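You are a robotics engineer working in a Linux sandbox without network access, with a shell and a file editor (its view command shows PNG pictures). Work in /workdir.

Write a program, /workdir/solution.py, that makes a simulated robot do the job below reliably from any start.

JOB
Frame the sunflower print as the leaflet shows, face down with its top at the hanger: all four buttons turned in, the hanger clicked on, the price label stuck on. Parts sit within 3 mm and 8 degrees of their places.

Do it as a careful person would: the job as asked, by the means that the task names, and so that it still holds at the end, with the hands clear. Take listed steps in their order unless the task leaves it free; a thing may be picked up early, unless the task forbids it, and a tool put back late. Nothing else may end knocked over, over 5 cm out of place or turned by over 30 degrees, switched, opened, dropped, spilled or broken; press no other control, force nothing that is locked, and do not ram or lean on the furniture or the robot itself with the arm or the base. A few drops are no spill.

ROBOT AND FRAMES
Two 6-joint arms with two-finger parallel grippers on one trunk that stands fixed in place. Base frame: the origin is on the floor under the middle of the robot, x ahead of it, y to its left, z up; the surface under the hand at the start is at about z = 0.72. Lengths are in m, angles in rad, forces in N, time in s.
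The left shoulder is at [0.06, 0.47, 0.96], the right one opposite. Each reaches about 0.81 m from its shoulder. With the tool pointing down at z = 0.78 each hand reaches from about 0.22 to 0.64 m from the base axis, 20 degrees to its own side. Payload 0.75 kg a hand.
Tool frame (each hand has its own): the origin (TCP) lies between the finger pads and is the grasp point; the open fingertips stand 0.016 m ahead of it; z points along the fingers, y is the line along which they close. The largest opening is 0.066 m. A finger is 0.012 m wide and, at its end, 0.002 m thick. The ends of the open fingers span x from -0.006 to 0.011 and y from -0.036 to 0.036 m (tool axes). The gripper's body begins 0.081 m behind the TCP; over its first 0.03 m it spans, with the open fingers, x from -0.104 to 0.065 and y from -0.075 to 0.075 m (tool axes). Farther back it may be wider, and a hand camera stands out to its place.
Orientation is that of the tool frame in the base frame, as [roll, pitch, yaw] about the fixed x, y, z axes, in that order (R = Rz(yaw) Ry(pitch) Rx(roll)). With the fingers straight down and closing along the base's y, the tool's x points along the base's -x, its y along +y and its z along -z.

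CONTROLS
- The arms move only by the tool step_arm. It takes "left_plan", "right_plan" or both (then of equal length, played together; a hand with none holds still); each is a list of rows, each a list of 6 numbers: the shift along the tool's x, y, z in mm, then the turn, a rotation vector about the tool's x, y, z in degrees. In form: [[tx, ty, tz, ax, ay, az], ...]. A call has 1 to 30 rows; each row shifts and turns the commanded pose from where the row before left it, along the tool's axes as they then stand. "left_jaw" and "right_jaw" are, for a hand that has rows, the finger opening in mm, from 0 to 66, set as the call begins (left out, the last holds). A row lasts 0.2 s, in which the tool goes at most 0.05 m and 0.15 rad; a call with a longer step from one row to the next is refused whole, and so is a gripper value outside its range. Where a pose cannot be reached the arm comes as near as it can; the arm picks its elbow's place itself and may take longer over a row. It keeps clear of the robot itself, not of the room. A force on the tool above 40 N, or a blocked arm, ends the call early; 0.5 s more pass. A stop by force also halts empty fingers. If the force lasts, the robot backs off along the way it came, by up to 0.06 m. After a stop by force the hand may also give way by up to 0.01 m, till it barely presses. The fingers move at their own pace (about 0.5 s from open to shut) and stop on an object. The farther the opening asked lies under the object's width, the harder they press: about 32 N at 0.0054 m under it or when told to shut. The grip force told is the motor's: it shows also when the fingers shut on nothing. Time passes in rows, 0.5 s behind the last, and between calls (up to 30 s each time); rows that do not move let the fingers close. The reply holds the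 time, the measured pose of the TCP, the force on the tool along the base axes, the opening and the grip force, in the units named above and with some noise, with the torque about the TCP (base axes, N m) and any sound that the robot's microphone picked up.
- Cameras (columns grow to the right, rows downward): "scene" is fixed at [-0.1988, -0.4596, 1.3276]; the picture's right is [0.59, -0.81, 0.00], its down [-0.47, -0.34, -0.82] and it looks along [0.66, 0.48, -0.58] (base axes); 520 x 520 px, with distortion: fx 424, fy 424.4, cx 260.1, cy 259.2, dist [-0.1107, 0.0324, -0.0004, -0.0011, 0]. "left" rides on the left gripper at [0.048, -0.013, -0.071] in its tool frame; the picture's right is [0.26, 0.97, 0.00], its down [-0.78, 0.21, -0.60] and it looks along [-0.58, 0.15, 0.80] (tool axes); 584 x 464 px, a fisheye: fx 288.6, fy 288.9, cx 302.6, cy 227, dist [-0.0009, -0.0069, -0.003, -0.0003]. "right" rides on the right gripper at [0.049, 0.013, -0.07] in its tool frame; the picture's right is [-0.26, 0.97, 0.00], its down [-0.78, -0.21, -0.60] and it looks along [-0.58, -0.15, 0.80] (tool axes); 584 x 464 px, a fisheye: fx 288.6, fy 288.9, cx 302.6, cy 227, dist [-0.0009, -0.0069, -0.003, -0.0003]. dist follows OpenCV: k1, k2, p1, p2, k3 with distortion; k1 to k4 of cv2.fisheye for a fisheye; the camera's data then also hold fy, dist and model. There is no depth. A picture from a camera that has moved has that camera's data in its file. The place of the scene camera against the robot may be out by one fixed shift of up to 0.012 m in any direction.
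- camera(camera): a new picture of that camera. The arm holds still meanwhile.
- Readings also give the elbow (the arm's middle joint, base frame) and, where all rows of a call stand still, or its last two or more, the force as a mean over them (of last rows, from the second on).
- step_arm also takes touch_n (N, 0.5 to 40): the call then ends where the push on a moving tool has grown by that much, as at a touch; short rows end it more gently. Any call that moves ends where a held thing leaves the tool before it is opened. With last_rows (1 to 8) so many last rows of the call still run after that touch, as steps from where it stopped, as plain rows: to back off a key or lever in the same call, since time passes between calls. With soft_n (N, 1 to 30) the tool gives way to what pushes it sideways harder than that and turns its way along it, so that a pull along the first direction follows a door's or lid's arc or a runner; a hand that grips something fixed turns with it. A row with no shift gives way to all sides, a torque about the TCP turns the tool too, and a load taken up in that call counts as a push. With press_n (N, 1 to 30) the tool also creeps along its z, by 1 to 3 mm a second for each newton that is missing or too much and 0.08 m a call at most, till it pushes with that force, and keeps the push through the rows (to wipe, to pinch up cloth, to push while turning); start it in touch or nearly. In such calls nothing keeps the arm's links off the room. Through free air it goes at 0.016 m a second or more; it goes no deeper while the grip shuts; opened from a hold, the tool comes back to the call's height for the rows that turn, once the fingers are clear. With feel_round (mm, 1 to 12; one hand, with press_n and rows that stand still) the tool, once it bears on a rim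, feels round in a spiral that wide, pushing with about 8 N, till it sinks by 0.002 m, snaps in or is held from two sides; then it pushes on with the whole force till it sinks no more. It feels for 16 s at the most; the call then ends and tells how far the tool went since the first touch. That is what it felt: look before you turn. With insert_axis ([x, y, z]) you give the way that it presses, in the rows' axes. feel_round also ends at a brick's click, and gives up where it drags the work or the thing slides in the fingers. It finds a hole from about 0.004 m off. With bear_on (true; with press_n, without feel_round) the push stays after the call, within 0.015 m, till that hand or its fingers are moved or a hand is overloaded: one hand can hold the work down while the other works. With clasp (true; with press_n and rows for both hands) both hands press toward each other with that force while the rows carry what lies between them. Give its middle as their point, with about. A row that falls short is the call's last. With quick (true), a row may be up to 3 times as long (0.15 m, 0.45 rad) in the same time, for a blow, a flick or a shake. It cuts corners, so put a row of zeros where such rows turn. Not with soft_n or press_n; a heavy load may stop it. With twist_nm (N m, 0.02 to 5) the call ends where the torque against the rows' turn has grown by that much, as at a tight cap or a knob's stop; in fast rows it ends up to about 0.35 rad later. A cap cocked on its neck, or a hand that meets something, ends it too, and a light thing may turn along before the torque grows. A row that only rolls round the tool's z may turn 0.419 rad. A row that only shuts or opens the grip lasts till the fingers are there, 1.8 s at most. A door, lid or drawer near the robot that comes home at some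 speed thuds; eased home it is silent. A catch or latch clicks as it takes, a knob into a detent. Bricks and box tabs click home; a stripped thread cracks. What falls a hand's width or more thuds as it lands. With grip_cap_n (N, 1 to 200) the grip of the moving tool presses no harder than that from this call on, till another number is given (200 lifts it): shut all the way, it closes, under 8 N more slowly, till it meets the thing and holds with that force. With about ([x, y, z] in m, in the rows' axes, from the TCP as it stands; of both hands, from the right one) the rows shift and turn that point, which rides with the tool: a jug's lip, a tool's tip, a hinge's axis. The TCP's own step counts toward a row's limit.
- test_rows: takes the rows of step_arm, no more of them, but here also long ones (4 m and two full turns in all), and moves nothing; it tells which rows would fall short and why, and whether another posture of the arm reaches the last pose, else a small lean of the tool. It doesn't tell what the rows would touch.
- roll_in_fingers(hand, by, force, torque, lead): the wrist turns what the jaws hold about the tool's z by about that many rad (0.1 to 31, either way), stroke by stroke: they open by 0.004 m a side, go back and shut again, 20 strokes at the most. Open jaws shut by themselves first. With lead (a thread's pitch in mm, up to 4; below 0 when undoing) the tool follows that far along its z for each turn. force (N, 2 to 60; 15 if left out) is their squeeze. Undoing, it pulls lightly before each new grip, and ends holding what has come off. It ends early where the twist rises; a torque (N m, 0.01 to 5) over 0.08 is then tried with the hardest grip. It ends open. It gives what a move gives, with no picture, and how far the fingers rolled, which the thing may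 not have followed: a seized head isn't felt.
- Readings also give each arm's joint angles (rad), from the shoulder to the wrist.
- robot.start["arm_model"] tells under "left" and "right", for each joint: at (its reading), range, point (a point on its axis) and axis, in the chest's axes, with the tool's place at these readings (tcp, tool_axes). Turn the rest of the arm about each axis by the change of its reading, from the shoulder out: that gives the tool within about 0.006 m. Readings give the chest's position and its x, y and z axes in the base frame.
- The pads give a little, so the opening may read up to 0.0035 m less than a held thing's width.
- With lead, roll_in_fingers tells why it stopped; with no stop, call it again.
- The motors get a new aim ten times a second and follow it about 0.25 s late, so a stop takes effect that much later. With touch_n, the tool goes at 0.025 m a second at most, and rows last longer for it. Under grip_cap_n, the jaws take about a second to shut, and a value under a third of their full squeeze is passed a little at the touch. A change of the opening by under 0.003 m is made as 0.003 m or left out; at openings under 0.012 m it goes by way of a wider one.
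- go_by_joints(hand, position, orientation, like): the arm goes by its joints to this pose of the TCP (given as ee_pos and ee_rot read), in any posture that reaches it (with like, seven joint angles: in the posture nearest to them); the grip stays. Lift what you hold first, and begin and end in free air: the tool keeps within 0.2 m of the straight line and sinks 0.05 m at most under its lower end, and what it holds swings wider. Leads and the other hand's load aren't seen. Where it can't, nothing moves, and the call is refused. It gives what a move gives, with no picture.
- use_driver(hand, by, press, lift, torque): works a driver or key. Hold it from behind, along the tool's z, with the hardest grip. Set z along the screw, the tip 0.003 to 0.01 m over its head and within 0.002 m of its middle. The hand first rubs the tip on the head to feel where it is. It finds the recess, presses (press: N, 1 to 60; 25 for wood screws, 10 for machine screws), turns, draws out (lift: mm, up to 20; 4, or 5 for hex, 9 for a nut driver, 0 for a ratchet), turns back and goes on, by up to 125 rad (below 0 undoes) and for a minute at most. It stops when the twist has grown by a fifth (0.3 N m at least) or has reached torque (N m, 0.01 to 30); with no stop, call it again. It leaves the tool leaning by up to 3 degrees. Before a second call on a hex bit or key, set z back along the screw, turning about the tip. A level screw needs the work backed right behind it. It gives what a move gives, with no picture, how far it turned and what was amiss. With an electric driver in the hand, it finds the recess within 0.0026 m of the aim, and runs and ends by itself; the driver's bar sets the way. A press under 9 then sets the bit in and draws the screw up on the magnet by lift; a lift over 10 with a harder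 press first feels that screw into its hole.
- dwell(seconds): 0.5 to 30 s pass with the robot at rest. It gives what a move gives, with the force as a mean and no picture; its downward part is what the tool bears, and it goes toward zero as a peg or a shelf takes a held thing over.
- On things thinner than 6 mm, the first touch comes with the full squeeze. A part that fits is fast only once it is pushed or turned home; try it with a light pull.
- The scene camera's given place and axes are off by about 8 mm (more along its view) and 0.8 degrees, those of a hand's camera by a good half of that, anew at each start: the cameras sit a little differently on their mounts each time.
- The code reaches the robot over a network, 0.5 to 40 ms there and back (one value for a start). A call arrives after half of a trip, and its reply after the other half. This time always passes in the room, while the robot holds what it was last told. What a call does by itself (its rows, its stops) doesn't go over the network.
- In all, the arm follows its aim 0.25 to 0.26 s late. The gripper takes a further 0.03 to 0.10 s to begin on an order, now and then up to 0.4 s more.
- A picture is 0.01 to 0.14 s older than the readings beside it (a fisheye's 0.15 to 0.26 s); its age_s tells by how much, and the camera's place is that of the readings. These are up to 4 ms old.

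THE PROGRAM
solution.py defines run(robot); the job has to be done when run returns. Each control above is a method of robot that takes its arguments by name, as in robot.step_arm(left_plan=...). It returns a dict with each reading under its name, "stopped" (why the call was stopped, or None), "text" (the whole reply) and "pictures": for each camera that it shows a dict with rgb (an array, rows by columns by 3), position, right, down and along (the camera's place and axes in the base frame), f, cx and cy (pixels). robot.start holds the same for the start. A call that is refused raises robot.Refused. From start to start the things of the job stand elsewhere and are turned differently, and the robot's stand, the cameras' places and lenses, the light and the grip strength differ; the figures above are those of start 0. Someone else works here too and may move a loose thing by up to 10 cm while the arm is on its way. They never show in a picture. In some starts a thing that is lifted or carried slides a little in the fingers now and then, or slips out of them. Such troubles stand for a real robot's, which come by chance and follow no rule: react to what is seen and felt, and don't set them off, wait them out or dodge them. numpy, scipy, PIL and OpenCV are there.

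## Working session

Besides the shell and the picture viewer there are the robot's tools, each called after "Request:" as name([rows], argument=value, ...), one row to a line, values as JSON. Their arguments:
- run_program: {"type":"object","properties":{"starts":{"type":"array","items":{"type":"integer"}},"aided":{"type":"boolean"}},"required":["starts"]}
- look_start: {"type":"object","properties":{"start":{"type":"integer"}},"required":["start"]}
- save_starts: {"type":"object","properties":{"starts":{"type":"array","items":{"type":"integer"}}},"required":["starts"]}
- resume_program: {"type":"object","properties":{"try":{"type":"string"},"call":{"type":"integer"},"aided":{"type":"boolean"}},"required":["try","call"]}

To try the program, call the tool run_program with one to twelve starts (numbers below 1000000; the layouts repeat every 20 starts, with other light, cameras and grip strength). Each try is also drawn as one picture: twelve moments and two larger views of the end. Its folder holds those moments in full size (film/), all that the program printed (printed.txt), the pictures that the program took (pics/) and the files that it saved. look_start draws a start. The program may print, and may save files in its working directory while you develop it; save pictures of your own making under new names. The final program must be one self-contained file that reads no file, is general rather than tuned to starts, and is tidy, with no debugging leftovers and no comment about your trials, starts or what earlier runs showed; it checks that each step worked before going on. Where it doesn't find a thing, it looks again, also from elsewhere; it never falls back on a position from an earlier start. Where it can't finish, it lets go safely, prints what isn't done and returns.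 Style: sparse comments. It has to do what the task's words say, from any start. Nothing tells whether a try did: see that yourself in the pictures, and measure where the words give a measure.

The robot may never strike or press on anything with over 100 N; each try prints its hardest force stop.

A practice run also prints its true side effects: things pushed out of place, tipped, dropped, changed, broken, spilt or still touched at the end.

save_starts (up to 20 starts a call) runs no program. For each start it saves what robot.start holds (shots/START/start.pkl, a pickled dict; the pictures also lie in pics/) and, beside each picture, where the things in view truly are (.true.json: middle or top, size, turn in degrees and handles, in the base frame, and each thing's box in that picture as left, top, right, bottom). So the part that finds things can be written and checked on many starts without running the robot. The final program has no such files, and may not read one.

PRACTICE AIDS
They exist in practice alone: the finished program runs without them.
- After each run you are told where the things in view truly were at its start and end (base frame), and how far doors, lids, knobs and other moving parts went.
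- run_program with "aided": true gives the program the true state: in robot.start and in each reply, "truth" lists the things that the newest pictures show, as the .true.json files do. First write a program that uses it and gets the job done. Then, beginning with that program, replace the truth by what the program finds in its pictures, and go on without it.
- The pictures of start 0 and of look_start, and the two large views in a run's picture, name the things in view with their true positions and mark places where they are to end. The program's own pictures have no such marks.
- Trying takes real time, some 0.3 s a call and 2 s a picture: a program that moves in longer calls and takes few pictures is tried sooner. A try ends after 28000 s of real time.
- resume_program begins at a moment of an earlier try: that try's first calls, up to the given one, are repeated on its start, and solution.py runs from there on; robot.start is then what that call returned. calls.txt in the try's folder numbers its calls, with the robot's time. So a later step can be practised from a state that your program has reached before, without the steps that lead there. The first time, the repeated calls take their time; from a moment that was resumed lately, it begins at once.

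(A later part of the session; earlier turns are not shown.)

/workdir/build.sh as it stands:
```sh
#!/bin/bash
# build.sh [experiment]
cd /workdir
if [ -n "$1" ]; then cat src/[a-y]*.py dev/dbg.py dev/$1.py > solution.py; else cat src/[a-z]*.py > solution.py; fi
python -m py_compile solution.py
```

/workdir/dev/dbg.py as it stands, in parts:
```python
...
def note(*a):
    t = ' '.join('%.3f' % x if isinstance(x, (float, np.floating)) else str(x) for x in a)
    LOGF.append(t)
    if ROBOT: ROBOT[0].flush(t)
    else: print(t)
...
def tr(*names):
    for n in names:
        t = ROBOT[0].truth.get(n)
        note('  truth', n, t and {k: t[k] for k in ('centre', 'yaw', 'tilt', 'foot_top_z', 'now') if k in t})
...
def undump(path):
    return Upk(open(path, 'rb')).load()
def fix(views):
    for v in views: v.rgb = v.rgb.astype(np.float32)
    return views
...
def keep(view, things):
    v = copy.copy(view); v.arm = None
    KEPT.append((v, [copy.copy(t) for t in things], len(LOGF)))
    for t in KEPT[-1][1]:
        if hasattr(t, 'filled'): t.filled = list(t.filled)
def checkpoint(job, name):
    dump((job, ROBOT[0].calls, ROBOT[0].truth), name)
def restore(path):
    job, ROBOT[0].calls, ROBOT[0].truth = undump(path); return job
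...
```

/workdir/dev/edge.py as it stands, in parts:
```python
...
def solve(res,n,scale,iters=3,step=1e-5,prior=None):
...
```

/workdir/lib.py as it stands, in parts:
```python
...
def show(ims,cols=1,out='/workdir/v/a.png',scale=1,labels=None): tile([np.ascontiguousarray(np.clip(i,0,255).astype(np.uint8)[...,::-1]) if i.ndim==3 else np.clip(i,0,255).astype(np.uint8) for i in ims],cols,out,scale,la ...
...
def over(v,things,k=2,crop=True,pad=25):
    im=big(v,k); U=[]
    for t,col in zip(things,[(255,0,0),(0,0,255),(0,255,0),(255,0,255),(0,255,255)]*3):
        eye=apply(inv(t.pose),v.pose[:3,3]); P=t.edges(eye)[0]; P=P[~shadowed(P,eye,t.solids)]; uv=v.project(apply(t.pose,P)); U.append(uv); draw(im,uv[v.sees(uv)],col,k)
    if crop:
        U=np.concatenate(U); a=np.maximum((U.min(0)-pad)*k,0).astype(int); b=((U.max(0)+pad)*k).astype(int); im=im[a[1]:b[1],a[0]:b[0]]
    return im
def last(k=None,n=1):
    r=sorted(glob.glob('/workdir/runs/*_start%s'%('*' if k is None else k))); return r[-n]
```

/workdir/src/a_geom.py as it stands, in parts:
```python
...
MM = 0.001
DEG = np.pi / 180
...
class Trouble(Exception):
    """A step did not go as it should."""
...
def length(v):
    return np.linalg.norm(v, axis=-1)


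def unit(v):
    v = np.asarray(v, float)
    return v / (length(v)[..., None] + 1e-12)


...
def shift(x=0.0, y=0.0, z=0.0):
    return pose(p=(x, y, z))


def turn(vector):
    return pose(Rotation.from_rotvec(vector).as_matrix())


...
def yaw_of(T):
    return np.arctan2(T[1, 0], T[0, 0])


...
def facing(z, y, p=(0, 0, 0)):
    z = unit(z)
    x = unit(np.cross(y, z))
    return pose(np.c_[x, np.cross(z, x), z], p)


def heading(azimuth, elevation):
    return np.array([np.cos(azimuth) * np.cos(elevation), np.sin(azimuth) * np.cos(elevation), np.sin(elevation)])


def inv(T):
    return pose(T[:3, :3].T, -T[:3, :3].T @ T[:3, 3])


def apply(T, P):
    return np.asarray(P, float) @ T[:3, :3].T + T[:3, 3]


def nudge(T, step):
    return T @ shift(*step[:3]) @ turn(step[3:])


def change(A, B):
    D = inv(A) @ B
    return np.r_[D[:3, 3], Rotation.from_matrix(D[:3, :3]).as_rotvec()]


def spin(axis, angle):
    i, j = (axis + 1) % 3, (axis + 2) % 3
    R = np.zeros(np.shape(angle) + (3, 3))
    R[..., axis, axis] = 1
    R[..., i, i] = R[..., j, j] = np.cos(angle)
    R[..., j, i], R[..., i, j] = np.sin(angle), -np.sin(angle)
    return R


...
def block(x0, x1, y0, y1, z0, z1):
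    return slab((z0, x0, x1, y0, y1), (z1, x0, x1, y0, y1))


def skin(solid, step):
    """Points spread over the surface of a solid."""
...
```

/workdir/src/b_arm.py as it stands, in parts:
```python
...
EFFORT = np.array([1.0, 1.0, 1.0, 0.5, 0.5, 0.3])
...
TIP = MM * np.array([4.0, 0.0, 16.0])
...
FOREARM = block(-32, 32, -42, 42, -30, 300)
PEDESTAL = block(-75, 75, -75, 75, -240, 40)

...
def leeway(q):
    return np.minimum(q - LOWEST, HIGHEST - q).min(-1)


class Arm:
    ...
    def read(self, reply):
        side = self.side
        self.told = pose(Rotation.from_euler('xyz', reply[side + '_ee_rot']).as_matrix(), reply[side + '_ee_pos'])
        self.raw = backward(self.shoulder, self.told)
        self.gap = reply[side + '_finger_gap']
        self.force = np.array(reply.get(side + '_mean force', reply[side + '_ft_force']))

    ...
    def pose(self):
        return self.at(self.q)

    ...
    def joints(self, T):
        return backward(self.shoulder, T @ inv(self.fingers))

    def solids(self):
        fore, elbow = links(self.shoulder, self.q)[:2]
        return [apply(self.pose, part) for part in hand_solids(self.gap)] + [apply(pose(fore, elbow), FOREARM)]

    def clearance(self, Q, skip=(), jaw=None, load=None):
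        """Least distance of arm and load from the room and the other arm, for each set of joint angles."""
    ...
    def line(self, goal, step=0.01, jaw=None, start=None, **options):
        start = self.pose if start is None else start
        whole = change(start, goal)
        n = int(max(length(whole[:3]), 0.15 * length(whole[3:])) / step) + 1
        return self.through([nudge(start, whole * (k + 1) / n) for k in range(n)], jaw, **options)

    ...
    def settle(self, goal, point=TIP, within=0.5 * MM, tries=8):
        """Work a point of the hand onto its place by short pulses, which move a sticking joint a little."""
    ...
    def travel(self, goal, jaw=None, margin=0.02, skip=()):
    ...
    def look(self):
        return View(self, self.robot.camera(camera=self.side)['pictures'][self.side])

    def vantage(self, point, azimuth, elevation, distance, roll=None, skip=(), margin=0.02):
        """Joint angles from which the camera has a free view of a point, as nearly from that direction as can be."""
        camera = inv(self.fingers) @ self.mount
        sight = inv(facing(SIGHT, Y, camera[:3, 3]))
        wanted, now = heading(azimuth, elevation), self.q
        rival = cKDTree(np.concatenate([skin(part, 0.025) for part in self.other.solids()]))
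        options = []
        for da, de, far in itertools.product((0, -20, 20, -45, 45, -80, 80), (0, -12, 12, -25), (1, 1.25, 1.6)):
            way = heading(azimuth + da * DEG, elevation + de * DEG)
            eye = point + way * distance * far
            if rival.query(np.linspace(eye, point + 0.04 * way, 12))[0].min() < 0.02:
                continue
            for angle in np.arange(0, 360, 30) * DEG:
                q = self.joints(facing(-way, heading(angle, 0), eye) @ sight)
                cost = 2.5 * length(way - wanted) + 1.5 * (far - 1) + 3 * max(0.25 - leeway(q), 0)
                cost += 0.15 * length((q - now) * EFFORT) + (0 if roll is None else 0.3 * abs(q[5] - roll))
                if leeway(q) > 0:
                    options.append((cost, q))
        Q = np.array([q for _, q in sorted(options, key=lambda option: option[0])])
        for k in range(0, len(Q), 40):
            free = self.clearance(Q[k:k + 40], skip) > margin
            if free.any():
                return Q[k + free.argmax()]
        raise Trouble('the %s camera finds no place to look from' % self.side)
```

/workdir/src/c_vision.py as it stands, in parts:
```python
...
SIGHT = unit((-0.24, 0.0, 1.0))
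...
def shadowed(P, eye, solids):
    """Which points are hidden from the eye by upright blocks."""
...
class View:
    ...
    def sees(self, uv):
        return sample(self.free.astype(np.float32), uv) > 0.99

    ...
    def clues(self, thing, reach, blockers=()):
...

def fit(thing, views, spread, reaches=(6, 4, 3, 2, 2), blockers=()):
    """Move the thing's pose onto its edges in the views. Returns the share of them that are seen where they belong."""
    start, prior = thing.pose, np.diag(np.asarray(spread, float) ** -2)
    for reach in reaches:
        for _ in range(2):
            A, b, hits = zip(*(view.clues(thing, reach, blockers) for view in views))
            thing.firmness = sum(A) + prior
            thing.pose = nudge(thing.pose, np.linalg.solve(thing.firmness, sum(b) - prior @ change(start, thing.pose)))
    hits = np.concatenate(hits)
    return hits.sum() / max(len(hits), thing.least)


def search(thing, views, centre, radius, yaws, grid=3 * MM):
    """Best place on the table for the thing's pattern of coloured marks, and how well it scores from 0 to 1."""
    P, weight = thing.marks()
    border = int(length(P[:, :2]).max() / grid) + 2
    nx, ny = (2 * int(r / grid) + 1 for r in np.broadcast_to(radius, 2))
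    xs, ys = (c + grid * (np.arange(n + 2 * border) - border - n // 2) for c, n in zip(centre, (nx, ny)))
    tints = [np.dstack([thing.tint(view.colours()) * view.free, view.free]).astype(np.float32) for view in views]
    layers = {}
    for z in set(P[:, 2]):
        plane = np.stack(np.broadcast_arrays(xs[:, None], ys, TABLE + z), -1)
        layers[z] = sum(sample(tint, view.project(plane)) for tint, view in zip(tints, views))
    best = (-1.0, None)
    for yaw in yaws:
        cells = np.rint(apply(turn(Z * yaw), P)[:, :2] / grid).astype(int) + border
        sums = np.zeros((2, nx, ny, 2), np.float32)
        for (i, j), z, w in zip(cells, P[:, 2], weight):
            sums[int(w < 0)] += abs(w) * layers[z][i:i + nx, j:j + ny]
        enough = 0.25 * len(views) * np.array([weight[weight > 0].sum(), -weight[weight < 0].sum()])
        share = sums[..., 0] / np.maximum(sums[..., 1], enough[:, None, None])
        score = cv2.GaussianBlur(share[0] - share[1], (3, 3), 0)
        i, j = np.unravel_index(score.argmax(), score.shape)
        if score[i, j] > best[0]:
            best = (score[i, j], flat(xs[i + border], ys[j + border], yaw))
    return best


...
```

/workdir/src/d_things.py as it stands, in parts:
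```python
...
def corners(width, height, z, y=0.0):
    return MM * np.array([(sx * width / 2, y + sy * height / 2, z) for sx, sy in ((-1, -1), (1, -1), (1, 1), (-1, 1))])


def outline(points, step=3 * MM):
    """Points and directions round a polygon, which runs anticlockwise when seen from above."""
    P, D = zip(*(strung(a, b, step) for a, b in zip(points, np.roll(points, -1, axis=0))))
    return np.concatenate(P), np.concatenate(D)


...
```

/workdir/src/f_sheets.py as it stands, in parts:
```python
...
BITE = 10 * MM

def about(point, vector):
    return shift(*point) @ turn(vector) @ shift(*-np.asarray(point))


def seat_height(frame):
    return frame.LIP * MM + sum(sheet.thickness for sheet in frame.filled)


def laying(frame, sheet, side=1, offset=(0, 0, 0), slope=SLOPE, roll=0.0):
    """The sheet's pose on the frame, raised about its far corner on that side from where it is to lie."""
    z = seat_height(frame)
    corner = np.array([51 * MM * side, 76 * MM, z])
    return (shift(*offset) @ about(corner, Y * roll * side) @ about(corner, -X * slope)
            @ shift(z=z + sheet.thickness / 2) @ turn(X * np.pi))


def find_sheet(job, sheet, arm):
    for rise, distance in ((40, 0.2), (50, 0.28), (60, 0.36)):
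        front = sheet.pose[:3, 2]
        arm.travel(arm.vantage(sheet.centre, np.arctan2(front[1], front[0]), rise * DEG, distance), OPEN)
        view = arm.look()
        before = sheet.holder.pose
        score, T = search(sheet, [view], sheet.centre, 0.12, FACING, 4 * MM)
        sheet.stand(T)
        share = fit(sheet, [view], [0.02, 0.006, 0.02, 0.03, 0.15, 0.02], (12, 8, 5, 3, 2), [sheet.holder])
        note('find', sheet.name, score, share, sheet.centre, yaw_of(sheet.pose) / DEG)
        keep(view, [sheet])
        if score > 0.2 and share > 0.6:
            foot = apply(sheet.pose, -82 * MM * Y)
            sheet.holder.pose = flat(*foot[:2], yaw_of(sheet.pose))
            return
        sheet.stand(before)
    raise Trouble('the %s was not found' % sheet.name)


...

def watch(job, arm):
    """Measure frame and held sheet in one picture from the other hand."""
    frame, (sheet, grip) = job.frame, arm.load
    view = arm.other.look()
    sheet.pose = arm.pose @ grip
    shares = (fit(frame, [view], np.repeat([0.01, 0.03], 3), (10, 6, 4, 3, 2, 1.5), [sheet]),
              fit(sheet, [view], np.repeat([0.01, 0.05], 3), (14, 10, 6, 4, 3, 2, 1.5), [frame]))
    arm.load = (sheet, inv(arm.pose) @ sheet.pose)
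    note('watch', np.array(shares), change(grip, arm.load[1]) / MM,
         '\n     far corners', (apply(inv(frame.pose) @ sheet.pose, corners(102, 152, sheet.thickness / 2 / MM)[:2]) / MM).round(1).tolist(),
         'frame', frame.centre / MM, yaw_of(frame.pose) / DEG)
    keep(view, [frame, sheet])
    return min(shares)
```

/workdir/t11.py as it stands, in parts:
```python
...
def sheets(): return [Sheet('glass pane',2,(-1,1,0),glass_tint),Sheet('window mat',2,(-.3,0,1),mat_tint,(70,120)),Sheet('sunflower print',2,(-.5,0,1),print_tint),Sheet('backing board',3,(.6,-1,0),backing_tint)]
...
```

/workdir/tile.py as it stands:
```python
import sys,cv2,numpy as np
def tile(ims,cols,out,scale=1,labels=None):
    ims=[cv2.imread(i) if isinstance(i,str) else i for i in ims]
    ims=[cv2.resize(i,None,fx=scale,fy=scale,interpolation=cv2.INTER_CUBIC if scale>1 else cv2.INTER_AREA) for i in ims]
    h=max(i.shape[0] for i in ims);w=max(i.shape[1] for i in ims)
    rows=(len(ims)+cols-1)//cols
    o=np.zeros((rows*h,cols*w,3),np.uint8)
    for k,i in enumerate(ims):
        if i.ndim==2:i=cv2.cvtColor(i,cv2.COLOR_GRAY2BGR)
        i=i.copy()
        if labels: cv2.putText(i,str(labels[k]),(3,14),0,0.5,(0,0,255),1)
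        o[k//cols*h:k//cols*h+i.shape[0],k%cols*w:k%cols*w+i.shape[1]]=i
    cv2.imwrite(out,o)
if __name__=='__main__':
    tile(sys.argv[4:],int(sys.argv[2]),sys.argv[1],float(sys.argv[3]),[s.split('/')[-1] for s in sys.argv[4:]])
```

Request:
run_program(starts=[7], aided=true)

```text
start 7: the program ran to its end; ended at 182 s after 74 calls; force stops 0; side effects: framing glass is still touched; picture: runs/013_start7/film.png
truly, at the start (base frame, m): picture frame middle [0.476, 0.002, 0.728], turned -82.0 degrees; glass pane middle [0.496, 0.304, 0.802], turned -83.0 degrees; window mat middle [0.516, -0.334, 0.802], turned -114.0 degrees; sunflower print middle [0.634, 0.315, 0.802], turned -107.0 degrees; backing board middle [0.732, -0.311, 0.802], turned -99.0 degrees; price label middle [0.31, -0.364, 0.795], turned -81.0 degrees; picture hanger middle [0.311, 0.279, 0.725], turned -180.0 degrees; left turn button middle [0.47, 0.062, 0.741], turned to 0.0 degrees (shut 0.0, open 90.0); hanger block middle [0.39, 0.24, 0.729], turned -90.0 degrees; top turn button middle [0.398, -0.061, 0.741], turned to 0.0 degrees (shut 0.0, open 90.0); bottom turn button middle [0.558, 0.033, 0.741], turned to 0.0 degrees (shut 0.0, open 90.0); right turn button middle [0.482, -0.058, 0.741], turned to 0.0 degrees (shut 0.0, open 90.0); label feeder middle [0.355, -0.357, 0.757], turned -81.0 degrees; sheet holder middle [0.497, 0.304, 0.731], turned -83.0 degrees; sheet holder middle [0.515, -0.333, 0.731], turned -114.0 degrees; sheet holder middle [0.635, 0.314, 0.731], turned -107.0 degrees
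truly, at the end (base frame, m): picture frame middle [0.416, 0.0, 0.728], turned -89.0 degrees; glass pane middle [0.427, 0.003, 0.799], turned -90.0 degrees; window mat middle [0.516, -0.334, 0.802], turned -114.0 degrees; sunflower print middle [0.634, 0.315, 0.802], turned -107.0 degrees; backing board middle [0.732, -0.311, 0.802], turned -99.0 degrees; price label middle [0.31, -0.364, 0.795], turned -81.0 degrees; picture hanger middle [0.311, 0.279, 0.725], turned -180.0 degrees; right turn button middle [0.415, -0.061, 0.741], turned to 0.0 degrees (shut 0.0, open 90.0); left turn button middle [0.418, 0.061, 0.741], turned to 0.0 degrees (shut 0.0, open 90.0); top turn button middle [0.331, -0.053, 0.741], turned to 0.0 degrees (shut 0.0, open 90.0); bottom turn button middle [0.502, 0.021, 0.741], turned to 0.0 degrees (shut 0.0, open 90.0); hanger block middle [0.39, 0.24, 0.729], turned -90.0 degrees; sheet holder middle [0.515, -0.333, 0.731], turned -114.0 degrees; label feeder middle [0.355, -0.357, 0.757], turned -81.0 degrees; sheet holder middle [0.495, 0.304, 0.731], turned -82.0 degrees; framing leaflet middle [0.816, -0.01, 0.853], turned -88.0 degrees
truly, parts that move: left turn button turns from 0 (shut) to 90 (open) degrees: 0 at the start, 0 to 0 on the way, 0 at the end; top turn button turns from 0 (shut) to 90 (open) degrees: 0 at the start, 0 to 0 on the way, 0 at the end; bottom turn button turns from 0 (shut) to 90 (open) degrees: 0 at the start, 0 to 0 on the way, 0 at the end; right turn button turns from 0 (shut) to 90 (open) degrees: 0 at the start, 0 to 0 on the way, 0 at the end
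```

```bash
cd /workdir && R=$(ls -d runs/* | tail -1); echo $R; sed -n '/stock/,$p' $R/notes.txt; tail -3 $R/calls.txt | cut -c1-200
```

```text
runs/013_start7
[37 99s] stock glass pane 0.494 [0.5   0.305] -78.000
[37 99s] stock window mat 0.675 [ 0.52 -0.34] -114.000
[37 99s] stock sunflower print 0.393 [0.64  0.315] -108.000
[37 99s] stock backing board 0.863 [ 0.735 -0.315] -102.000
[37 99s] stock label feeder 0.449 [ 0.355 -0.36 ] -84.000
[37 99s] stock leaflet 0.618 [ 0.82 -0.01] -90.000
[37 99s] move frame right 0.247
[43 115s] 0.643
[52 124s] 2.267
[53 125s] 0.023
[54 128s] [-0.7776 -1.2888  0.5088  2.6801  5.3842  1.2619]
[59 142s] dumped squared
[61 146s] find glass pane 0.905 0.895 [0.5012 0.3024 0.8012] -82.003
[61 146s] plan [(np.float64(-5.7), 0.0, 'left'), (np.float64(-5.4), 0.0, 'left'), (np.float64(-2.9), 3.75, 'left'), (np.float64(-2.7), 3.75, 'left'), (np.float64(-0.4), 3.75, 'left')]
[62 152s] above 0.727
[65 154s] at 1.492
[66 155s] gap 1.600 [-0.8443 -0.1273 -0.9114  1.7268 -0.0009  8.2087]
[67 158s] gap 1.600
[68 158s]   truth glass pane {'centre': [0.496, 0.304, 0.837], 'yaw': -82.0, 'tilt': 89, 'foot_top_z': [0.761, 0.914]}
[73 182s] watch [0.35   0.7541] [ 0.7433 -1.4941 -2.8116  0.4398 51.9322 14.8151] 
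     far corners [[-51.3, 77.6, 41.3], [50.6, 78.9, 46.3]] frame [420.3578  -1.4784 719.877 ] -89.826
[73 182s]   truth glass pane {'centre': [0.427, 0.003, 0.799], 'yaw': -90.0, 'tilt': 30, 'foot_top_z': [0.759, 0.839]}
[73 182s]   truth picture frame {'centre': [0.416, 0.0, 0.728], 'yaw': -89.0, 'tilt': 0, 'foot_top_z': [0.72, 0.736]}
[74 182s] dumped hover
[74 182s] dumped kept
[74 182s] dumped lags
72 182.0 s step_arm
73 182.0 s camera
74 182.1 s camera
```

```bash
cd /workdir && cat > kept.py <<'E'
from lib import *
import sys
# kept.py run cols scale [indices] [-n no overlay]
a=[x for x in sys.argv[1:] if x[0]!='-' or x[1].isdigit()]
run=last(None if a[0]=='l' else a[0]) if len(a[0])<3 or a[0][0]!='0' else glob.glob('/workdir/runs/%s*'%a[0])[0]
K=undump(run+'/kept.pkl'); print(run,len(K))
idx=[int(x) for x in a[3:]] or range(len(K)); k=float(a[2]); ims=[]
for i in idx:
    v,things,n=K[i]; fix([v])
    things=[t for t in things if hasattr(t,'edges')] if '-n' not in sys.argv else []
    ims.append(over(v,things,k,crop='-c' in sys.argv and bool(things)))
show(ims,int(a[1]),labels=list(idx))
E
python kept.py l 3 1
```

```text
/workdir/runs/013_start7 5
```

View /workdir/v/a.png

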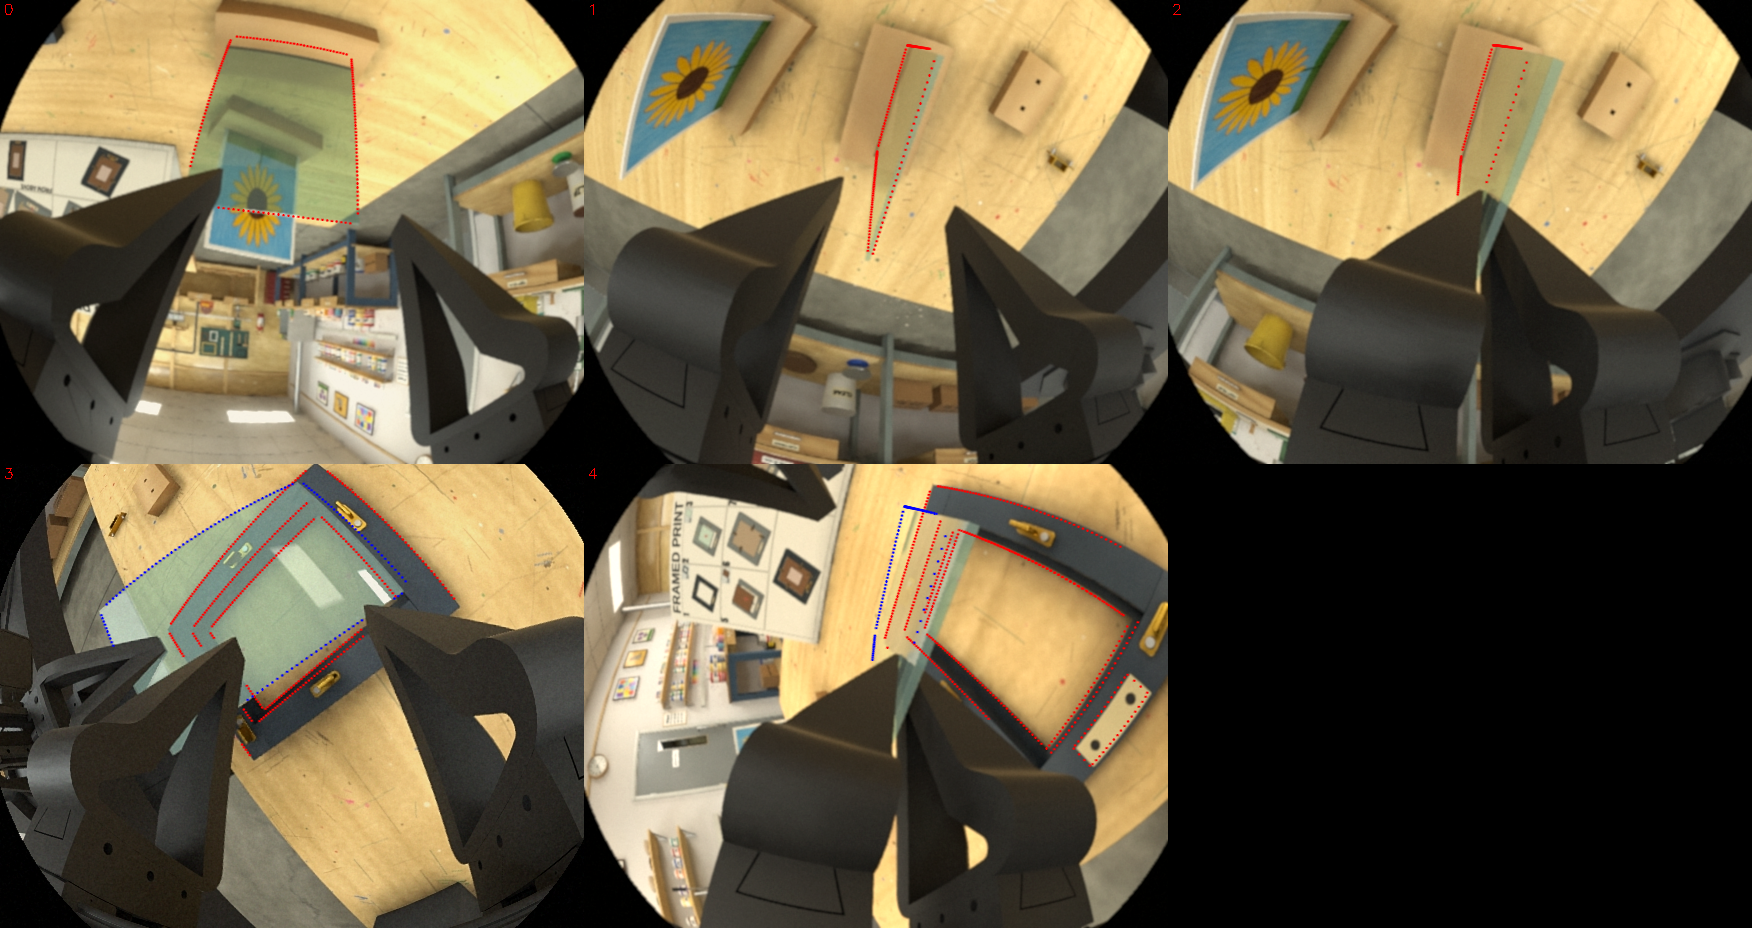

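```bash
cd /workdir && python - <<'E'
s=open('src/c_vision.py').read()
a=s.index("def fit(thing"); b=s.index("def search(")
s=s[:a]+'''def fit(thing, views, spread, reaches=(6, 4, 3, 2, 2), blockers=()):
    """Move the thing's pose onto its edges in the views. Returns the share of them that are seen where they belong."""
    start, prior = thing.pose, np.diag(np.asarray(spread, float) ** -2)
    for reach in np.repeat(reaches, 2):
        A, b, hits = zip(*(view.clues(thing, reach, blockers) for view in views))
        thing.firmness = sum(A) + prior
        thing.pose = nudge(thing.pose, np.linalg.solve(thing.firmness, sum(b) - prior @ change(start, thing.pose)))
    hits = np.concatenate(hits)
    return hits.sum() / max(len(hits), thing.least)


def fit_together(things, spreads, own, other, reaches=(10, 6, 4, 3, 2, 1.5)):
    """Fit things in the views of both hands. The other hand's camera is placed by what it sees."""
    n, origin = len(things), things[0].pose
    starts, eye, drift = [thing.pose for thing in things], other.pose, np.zeros(6)
    prior = np.diag(np.concatenate([*spreads, np.repeat([3 * MM, 0.01], 3)]) ** -2)
    for reach in np.repeat(reaches, 2):
        A, hits = prior.copy(), [[] for _ in things]
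        b = -prior @ np.concatenate([change(T, thing.pose) for T, thing in zip(starts, things)] + [drift])
        for (k, thing), view in itertools.product(enumerate(things), (own, other)):
            J = np.eye(6, 6 * n + 6, 6 * k)
            J[:, -6:] = adjoint(inv(thing.pose) @ origin) * (view is other)
            firmness, pull, hit = view.clues(thing, reach, things)
            A, b = A + J.T @ firmness @ J, b + J.T @ pull
            hits[k].extend(hit)
        steps = np.linalg.solve(A, b).reshape(-1, 6)
        for thing, step in zip(things, steps):
            thing.pose = nudge(thing.pose, step)
        drift += steps[-1]
        other.pose = origin @ inv(nudge(origin, drift)) @ eye
    return [sum(hit) / max(len(hit), thing.least) for hit, thing in zip(hits, things)]


'''+s[b:]
open('src/c_vision.py','w').write(s)
s=open('src/a_geom.py').read()
s=s.replace('''def spin(axis''','''def about(point, vector):
    return shift(*point) @ turn(vector) @ shift(*-np.asarray(point))


def adjoint(T):
    R = T[:3, :3]
    return np.block([[R, np.cross(T[:3, 3], R.T).T], [np.zeros((3, 3)), R]])


def spin(axis''')
open('src/a_geom.py','w').write(s)
s=open('src/f_sheets.py').read()
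a=s.index("def about("); b=s.index("def seat_height")
s=s[:a]+s[b:]
s=s.replace("arm.vantage(sheet.centre, np","arm.vantage(apply(sheet.pose, outline(corners(*sheet.SIZE, 0), 0.03)[0]), np")
a=s.index("def watch(")
s=s[:a]+'''def watch(job, arm):
    """Measure the frame and the held sheet with both cameras."""
    frame, (sheet, grip) = job.frame, arm.load
    own, other = arm.look(), arm.other.look()
    sheet.pose = arm.pose @ grip
    shares = fit_together([frame, sheet], [np.repeat([5 * MM, 0.02], 3), [4 * MM, 4 * MM, 1.5 * MM, 0.02, 0.015, 0.05]],
                          own, other)
    arm.load = (sheet, inv(arm.pose) @ sheet.pose)
    note('watch', np.array(shares).round(2), (change(grip, arm.load[1]) / MM).round(1),
         'corners', (apply(inv(frame.pose) @ sheet.pose, corners(102, 152, sheet.thickness / 2 / MM)[:2]) / MM).round(1).tolist(),
         'frame', (frame.centre / MM).round(1), yaw_of(frame.pose) / DEG)
    keep(own, [frame, sheet])
    keep(other, [frame, sheet])
    return min(shares)
'''
open('src/f_sheets.py','w').write(s)
s=open('src/b_arm.py').read()
a=s.index("    def vantage(")
s=s[:a]+'''    def vantage(self, points, azimuth, elevation, distance, roll=None, skip=(), margin=0.02):
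        """Joint angles from which the camera has a free view of some points, as nearly from that direction as can be."""
        camera = inv(self.fingers) @ self.mount
        sight = inv(facing(SIGHT, Y, camera[:3, 3]))
        points = np.atleast_2d(points)
        middle, wanted, now = points.mean(0), heading(azimuth, elevation), self.q
        rival = cKDTree(np.concatenate([skin(part, 0.025) for part in self.other.solids()]))
        options = []
        for da, de, far in itertools.product((0, -20, 20, -45, 45, -80, 80), (0, -12, 12, -25), (1, 1.25, 1.6)):
            way = heading(azimuth + da * DEG, elevation + de * DEG)
            eye = middle + way * distance * far
            if rival.query(np.linspace(eye, middle + 0.04 * way, 12))[0].min() < 0.02:
                continue
            for angle in np.arange(0, 360, 30) * DEG:
                T = facing(-way, heading(angle, 0), eye) @ sight
                q = self.joints(T)
                if leeway(q) > 0:
                    rays = unit(apply(inv(T @ camera), points))
                    hidden = shadowed(apply(inv(T), points), camera[:3, 3], BLINKERS)
                    hidden |= (rays[:, 2] < 0.6) | (np.abs(rays[:, 1]) > 0.65)
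                    cost = 2.5 * length(way - wanted) + 1.5 * (far - 1) + 3 * max(0.25 - leeway(q), 0) + 4 * hidden.mean()
                    cost += 0.15 * length((q - now) * EFFORT) + (0 if roll is None else 0.3 * abs(q[5] - roll))
                    options.append((cost, q))
        Q = np.array([q for _, q in sorted(options, key=lambda option: option[0])])
        for k in range(0, len(Q), 40):
            free = self.clearance(Q[k:k + 40], skip) > margin
            if free.any():
                return Q[k + free.argmax()]
        raise Trouble('the %s camera finds no place to look from' % self.side)
'''
s=s.replace("PEDESTAL =","BLINKERS = [block(-26, 12, 31, 75, -40, 17), block(-26, 12, -75, -31, -40, 17)]\nPEDESTAL =")
open('src/b_arm.py','w').write(s)
E
python - <<'E'
from lib import *
T=pose(Rotation.random().as_matrix(),(.1,.2,.3)); d=np.random.normal(size=6)*1e-4
print(change(np.eye(4),T@nudge(np.eye(4),d)@inv(T))/1e-4, adjoint(T)@d/1e-4)
E
cat > dev/s6.py <<'E'
@experiment
def run(robot):
    job = restore('/workdir/runs/013_start7/hover.pkl')
    frame = job.frame; sheet = job.sheets[0]; arm = job.left; w = arm.other
    hold = shift(y=76 * MM - BITE) @ facing(-Y, Z) @ shift(-TIP[0]); arm.load = (sheet, inv(hold)); sheet.pose = arm.pose @ inv(hold)
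    w.travel(w.vantage(apply(frame.pose, outline(corners(151, 90, 16, 55), 0.02)[0]), 60 * DEG * w.sign, 68 * DEG, 0.18, margin=0.03))
    watch(job, arm); tr(sheet.name, 'picture frame')
    checkpoint(job, 'hover')
    side = 1
    depth = frame.TOP * MM - seat_height(frame)
    roll = 5 * DEG
    def go(offset, roll, within=None, **o):
        goal = frame.pose @ laying(frame, sheet, side, np.array(offset) * (side, 1, 1) * MM, roll=roll) @ inv(arm.load[1])
        arm.line(goal, 0.003, **o)
        if within: note('settle', arm.settle(goal, apply(arm.load[1], (0.051 * side, -0.076, 0)), within) / MM)
        note('go', offset, roll / DEG)
        watch(job, arm); tr(sheet.name, 'picture frame')
    go((-4, -6, 16), roll, MM)
    go((-4, -6, 5), roll, MM)
    go((3, 3, 5), roll, free=False)
    go((3, 3, 3), 0, free=False)
    go((0, 4, 0), 0, free=False)
    checkpoint(job, 'in')
E
./build.sh s6
```

```text
[-0.1799 -1.3879 -1.5884  0.241  -0.9829 -0.7745] [-0.1799 -1.3879 -1.5885  0.241  -0.9829 -0.7745]
```

Request:
resume_program(try="runs/013_start7", call=74, aided=true)

```text
start 7: the program ran to its end; ended at 201 s after 24 calls; force stops 0; side effects: framing glass is still touched; picture: runs/014_start7/film.png
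truly, at the start (base frame, m): picture frame middle [0.476, 0.002, 0.728], turned -82.0 degrees; glass pane middle [0.496, 0.304, 0.802], turned -83.0 degrees; window mat middle [0.516, -0.334, 0.802], turned -114.0 degrees; sunflower print middle [0.634, 0.315, 0.802], turned -107.0 degrees; backing board middle [0.732, -0.311, 0.802], turned -99.0 degrees; price label middle [0.31, -0.364, 0.795], turned -81.0 degrees; picture hanger middle [0.311, 0.279, 0.725], turned -180.0 degrees; left turn button middle [0.47, 0.062, 0.741], turned to 0.0 degrees (shut 0.0, open 90.0); hanger block middle [0.39, 0.24, 0.729], turned -90.0 degrees; top turn button middle [0.398, -0.061, 0.741], turned to 0.0 degrees (shut 0.0, open 90.0); bottom turn button middle [0.558, 0.033, 0.741], turned to 0.0 degrees (shut 0.0, open 90.0); right turn button middle [0.482, -0.058, 0.741], turned to 0.0 degrees (shut 0.0, open 90.0); label feeder middle [0.355, -0.357, 0.757], turned -81.0 degrees; sheet holder middle [0.497, 0.304, 0.731], turned -83.0 degrees; sheet holder middle [0.515, -0.333, 0.731], turned -114.0 degrees; sheet holder middle [0.635, 0.314, 0.731], turned -107.0 degrees
truly, at the end (base frame, m): picture frame middle [0.427, -0.003, 0.728], turned -90.0 degrees; glass pane middle [0.438, -0.003, 0.765], turned -90.0 degrees; window mat middle [0.516, -0.334, 0.802], turned -114.0 degrees; sunflower print middle [0.634, 0.315, 0.802], turned -107.0 degrees; backing board middle [0.732, -0.311, 0.802], turned -99.0 degrees; price label middle [0.31, -0.364, 0.795], turned -81.0 degrees; picture hanger middle [0.311, 0.279, 0.725], turned -180.0 degrees; top turn button middle [0.342, -0.056, 0.741], turned to 0.0 degrees (shut 0.0, open 90.0); left turn button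 middle [0.429, 0.057, 0.741], turned to 0.0 degrees (shut 0.0, open 90.0); right turn button middle [0.426, -0.064, 0.741], turned to 0.0 degrees (shut 0.0, open 90.0); bottom turn button middle [0.513, 0.017, 0.741], turned to 0.0 degrees (shut 0.0, open 90.0); hanger block middle [0.39, 0.24, 0.729], turned -90.0 degrees; sheet holder middle [0.515, -0.333, 0.731], turned -114.0 degrees; label feeder middle [0.355, -0.357, 0.757], turned -81.0 degrees; sheet holder middle [0.495, 0.304, 0.731], turned -82.0 degrees; framing leaflet middle [0.816, -0.01, 0.853], turned -88.0 degrees
truly, parts that move: left turn button turns from 0 (shut) to 90 (open) degrees: 0 at the start, 0 to 0 on the way, 0 at the end; top turn button turns from 0 (shut) to 90 (open) degrees: 0 at the start, 0 to 0 on the way, 0 at the end; bottom turn button turns from 0 (shut) to 90 (open) degrees: 0 at the start, 0 to 0 on the way, 0 at the end; right turn button turns from 0 (shut) to 90 (open) degrees: 0 at the start, 0 to 0 on the way, 0 at the end
```

```bash
cd /workdir && R=$(ls -d runs/* | tail -1); echo $R; cat $R/notes.txt; tail -3 $R/calls.txt | cut -c1-200
```

```text
runs/014_start7
[77 186s] watch [0.82 0.82] [ 0.3  0.8  0.9 -9.2 -4.7  9.6] corners [[-52.7, 76.4, 40.8], [49.3, 75.1, 41.0]] frame [418.7  -2.5 720.3] -89.642
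[77 186s]   truth glass pane {'centre': [0.427, 0.002, 0.799], 'yaw': -90.0, 'tilt': 30, 'foot_top_z': [0.76, 0.839]}
[77 186s]   truth picture frame {'centre': [0.416, 0.0, 0.728], 'yaw': -89.0, 'tilt': 0, 'foot_top_z': [0.72, 0.736]}
[77 186s] dumped hover
[84 194s] settle 0.873
[84 194s] go (-4, -6, 16) 5.000
[86 194s] watch [0.73 0.68] [-0.  -0.5  0.1 -4.4 -0.8 -3.7] corners [[-54.7, 70.5, 30.0], [46.9, 70.6, 21.1]] frame [419.1  -2.6 720.5] -89.619
[86 194s]   truth glass pane {'centre': [0.422, 0.0, 0.784], 'yaw': -89.0, 'tilt': 31, 'foot_top_z': [0.741, 0.828]}
[86 194s]   truth picture frame {'centre': [0.416, 0.0, 0.728], 'yaw': -89.0, 'tilt': 0, 'foot_top_z': [0.72, 0.736]}
[87 196s] settle 0.939
[87 196s] go (-4, -6, 5) 5.000
[89 196s] watch [0.74 0.52] [ 0.3  0.6 -0.5  7.   3.4  2.7] corners [[-53.4, 70.6, 21.2], [48.2, 70.5, 12.6]] frame [419.   -2.6 720.5] -89.668
[89 196s]   truth glass pane {'centre': [0.422, -0.001, 0.775], 'yaw': -89.0, 'tilt': 30, 'foot_top_z': [0.731, 0.818]}
[89 196s]   truth picture frame {'centre': [0.416, 0.0, 0.728], 'yaw': -89.0, 'tilt': 0, 'foot_top_z': [0.72, 0.736]}
[90 198s] go (3, 3, 5) 5.000
[92 198s] watch [0.83 0.5 ] [ 2.5  1.2 -1.3 11.3 -2.8 -7.3] corners [[-47.9, 75.1, 22.5], [53.7, 75.9, 12.7]] frame [422.5  -4.8 720.7] -89.777
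[92 198s]   truth glass pane {'centre': [0.431, -0.007, 0.774], 'yaw': -89.0, 'tilt': 31, 'foot_top_z': [0.729, 0.818]}
[92 198s]   truth picture frame {'centre': [0.42, -0.003, 0.728], 'yaw': -89.0, 'tilt': 0, 'foot_top_z': [0.72, 0.736]}
[93 200s] go (3, 3, 3) 0.000
[95 200s] watch [0.82 0.7 ] [ -2.8  -0.8   1.7 -17.2   1.8  12. ] corners [[-50.2, 75.3, 6.4], [51.7, 75.0, 7.9]] frame [425.8  -5.3 721.3] -90.024
[95 200s]   truth glass pane {'centre': [0.435, -0.003, 0.767], 'yaw': -90.0, 'tilt': 31, 'foot_top_z': [0.726, 0.808]}
[95 200s]   truth picture frame {'centre': [0.424, -0.003, 0.728], 'yaw': -90.0, 'tilt': 0, 'foot_top_z': [0.72, 0.736]}
[96 201s] go (0, 4, 0) 0.000
[98 201s] watch [0.82 0.73] [-0.3 -0.3  0.2 -2.3  1.1 -1.6] corners [[-51.3, 75.1, 5.8], [50.7, 74.9, 5.5]] frame [429.8  -5.5 721.1] -90.076
[98 201s]   truth glass pane {'centre': [0.438, -0.003, 0.765], 'yaw': -90.0, 'tilt': 31, 'foot_top_z': [0.725, 0.805]}
[98 201s]   truth picture frame {'centre': [0.427, -0.003, 0.728], 'yaw': -90.0, 'tilt': 0, 'foot_top_z': [0.72, 0.736]}
[98 201s] dumped in
[98 201s] dumped kept
[98 201s] dumped lags
96 201.1 s step_arm
97 201.1 s camera
98 201.2 s camera
```

```bash
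cd /workdir && python kept.py l 2 1.6 6 7 10 11
```

```text
/workdir/runs/014_start7 12
```

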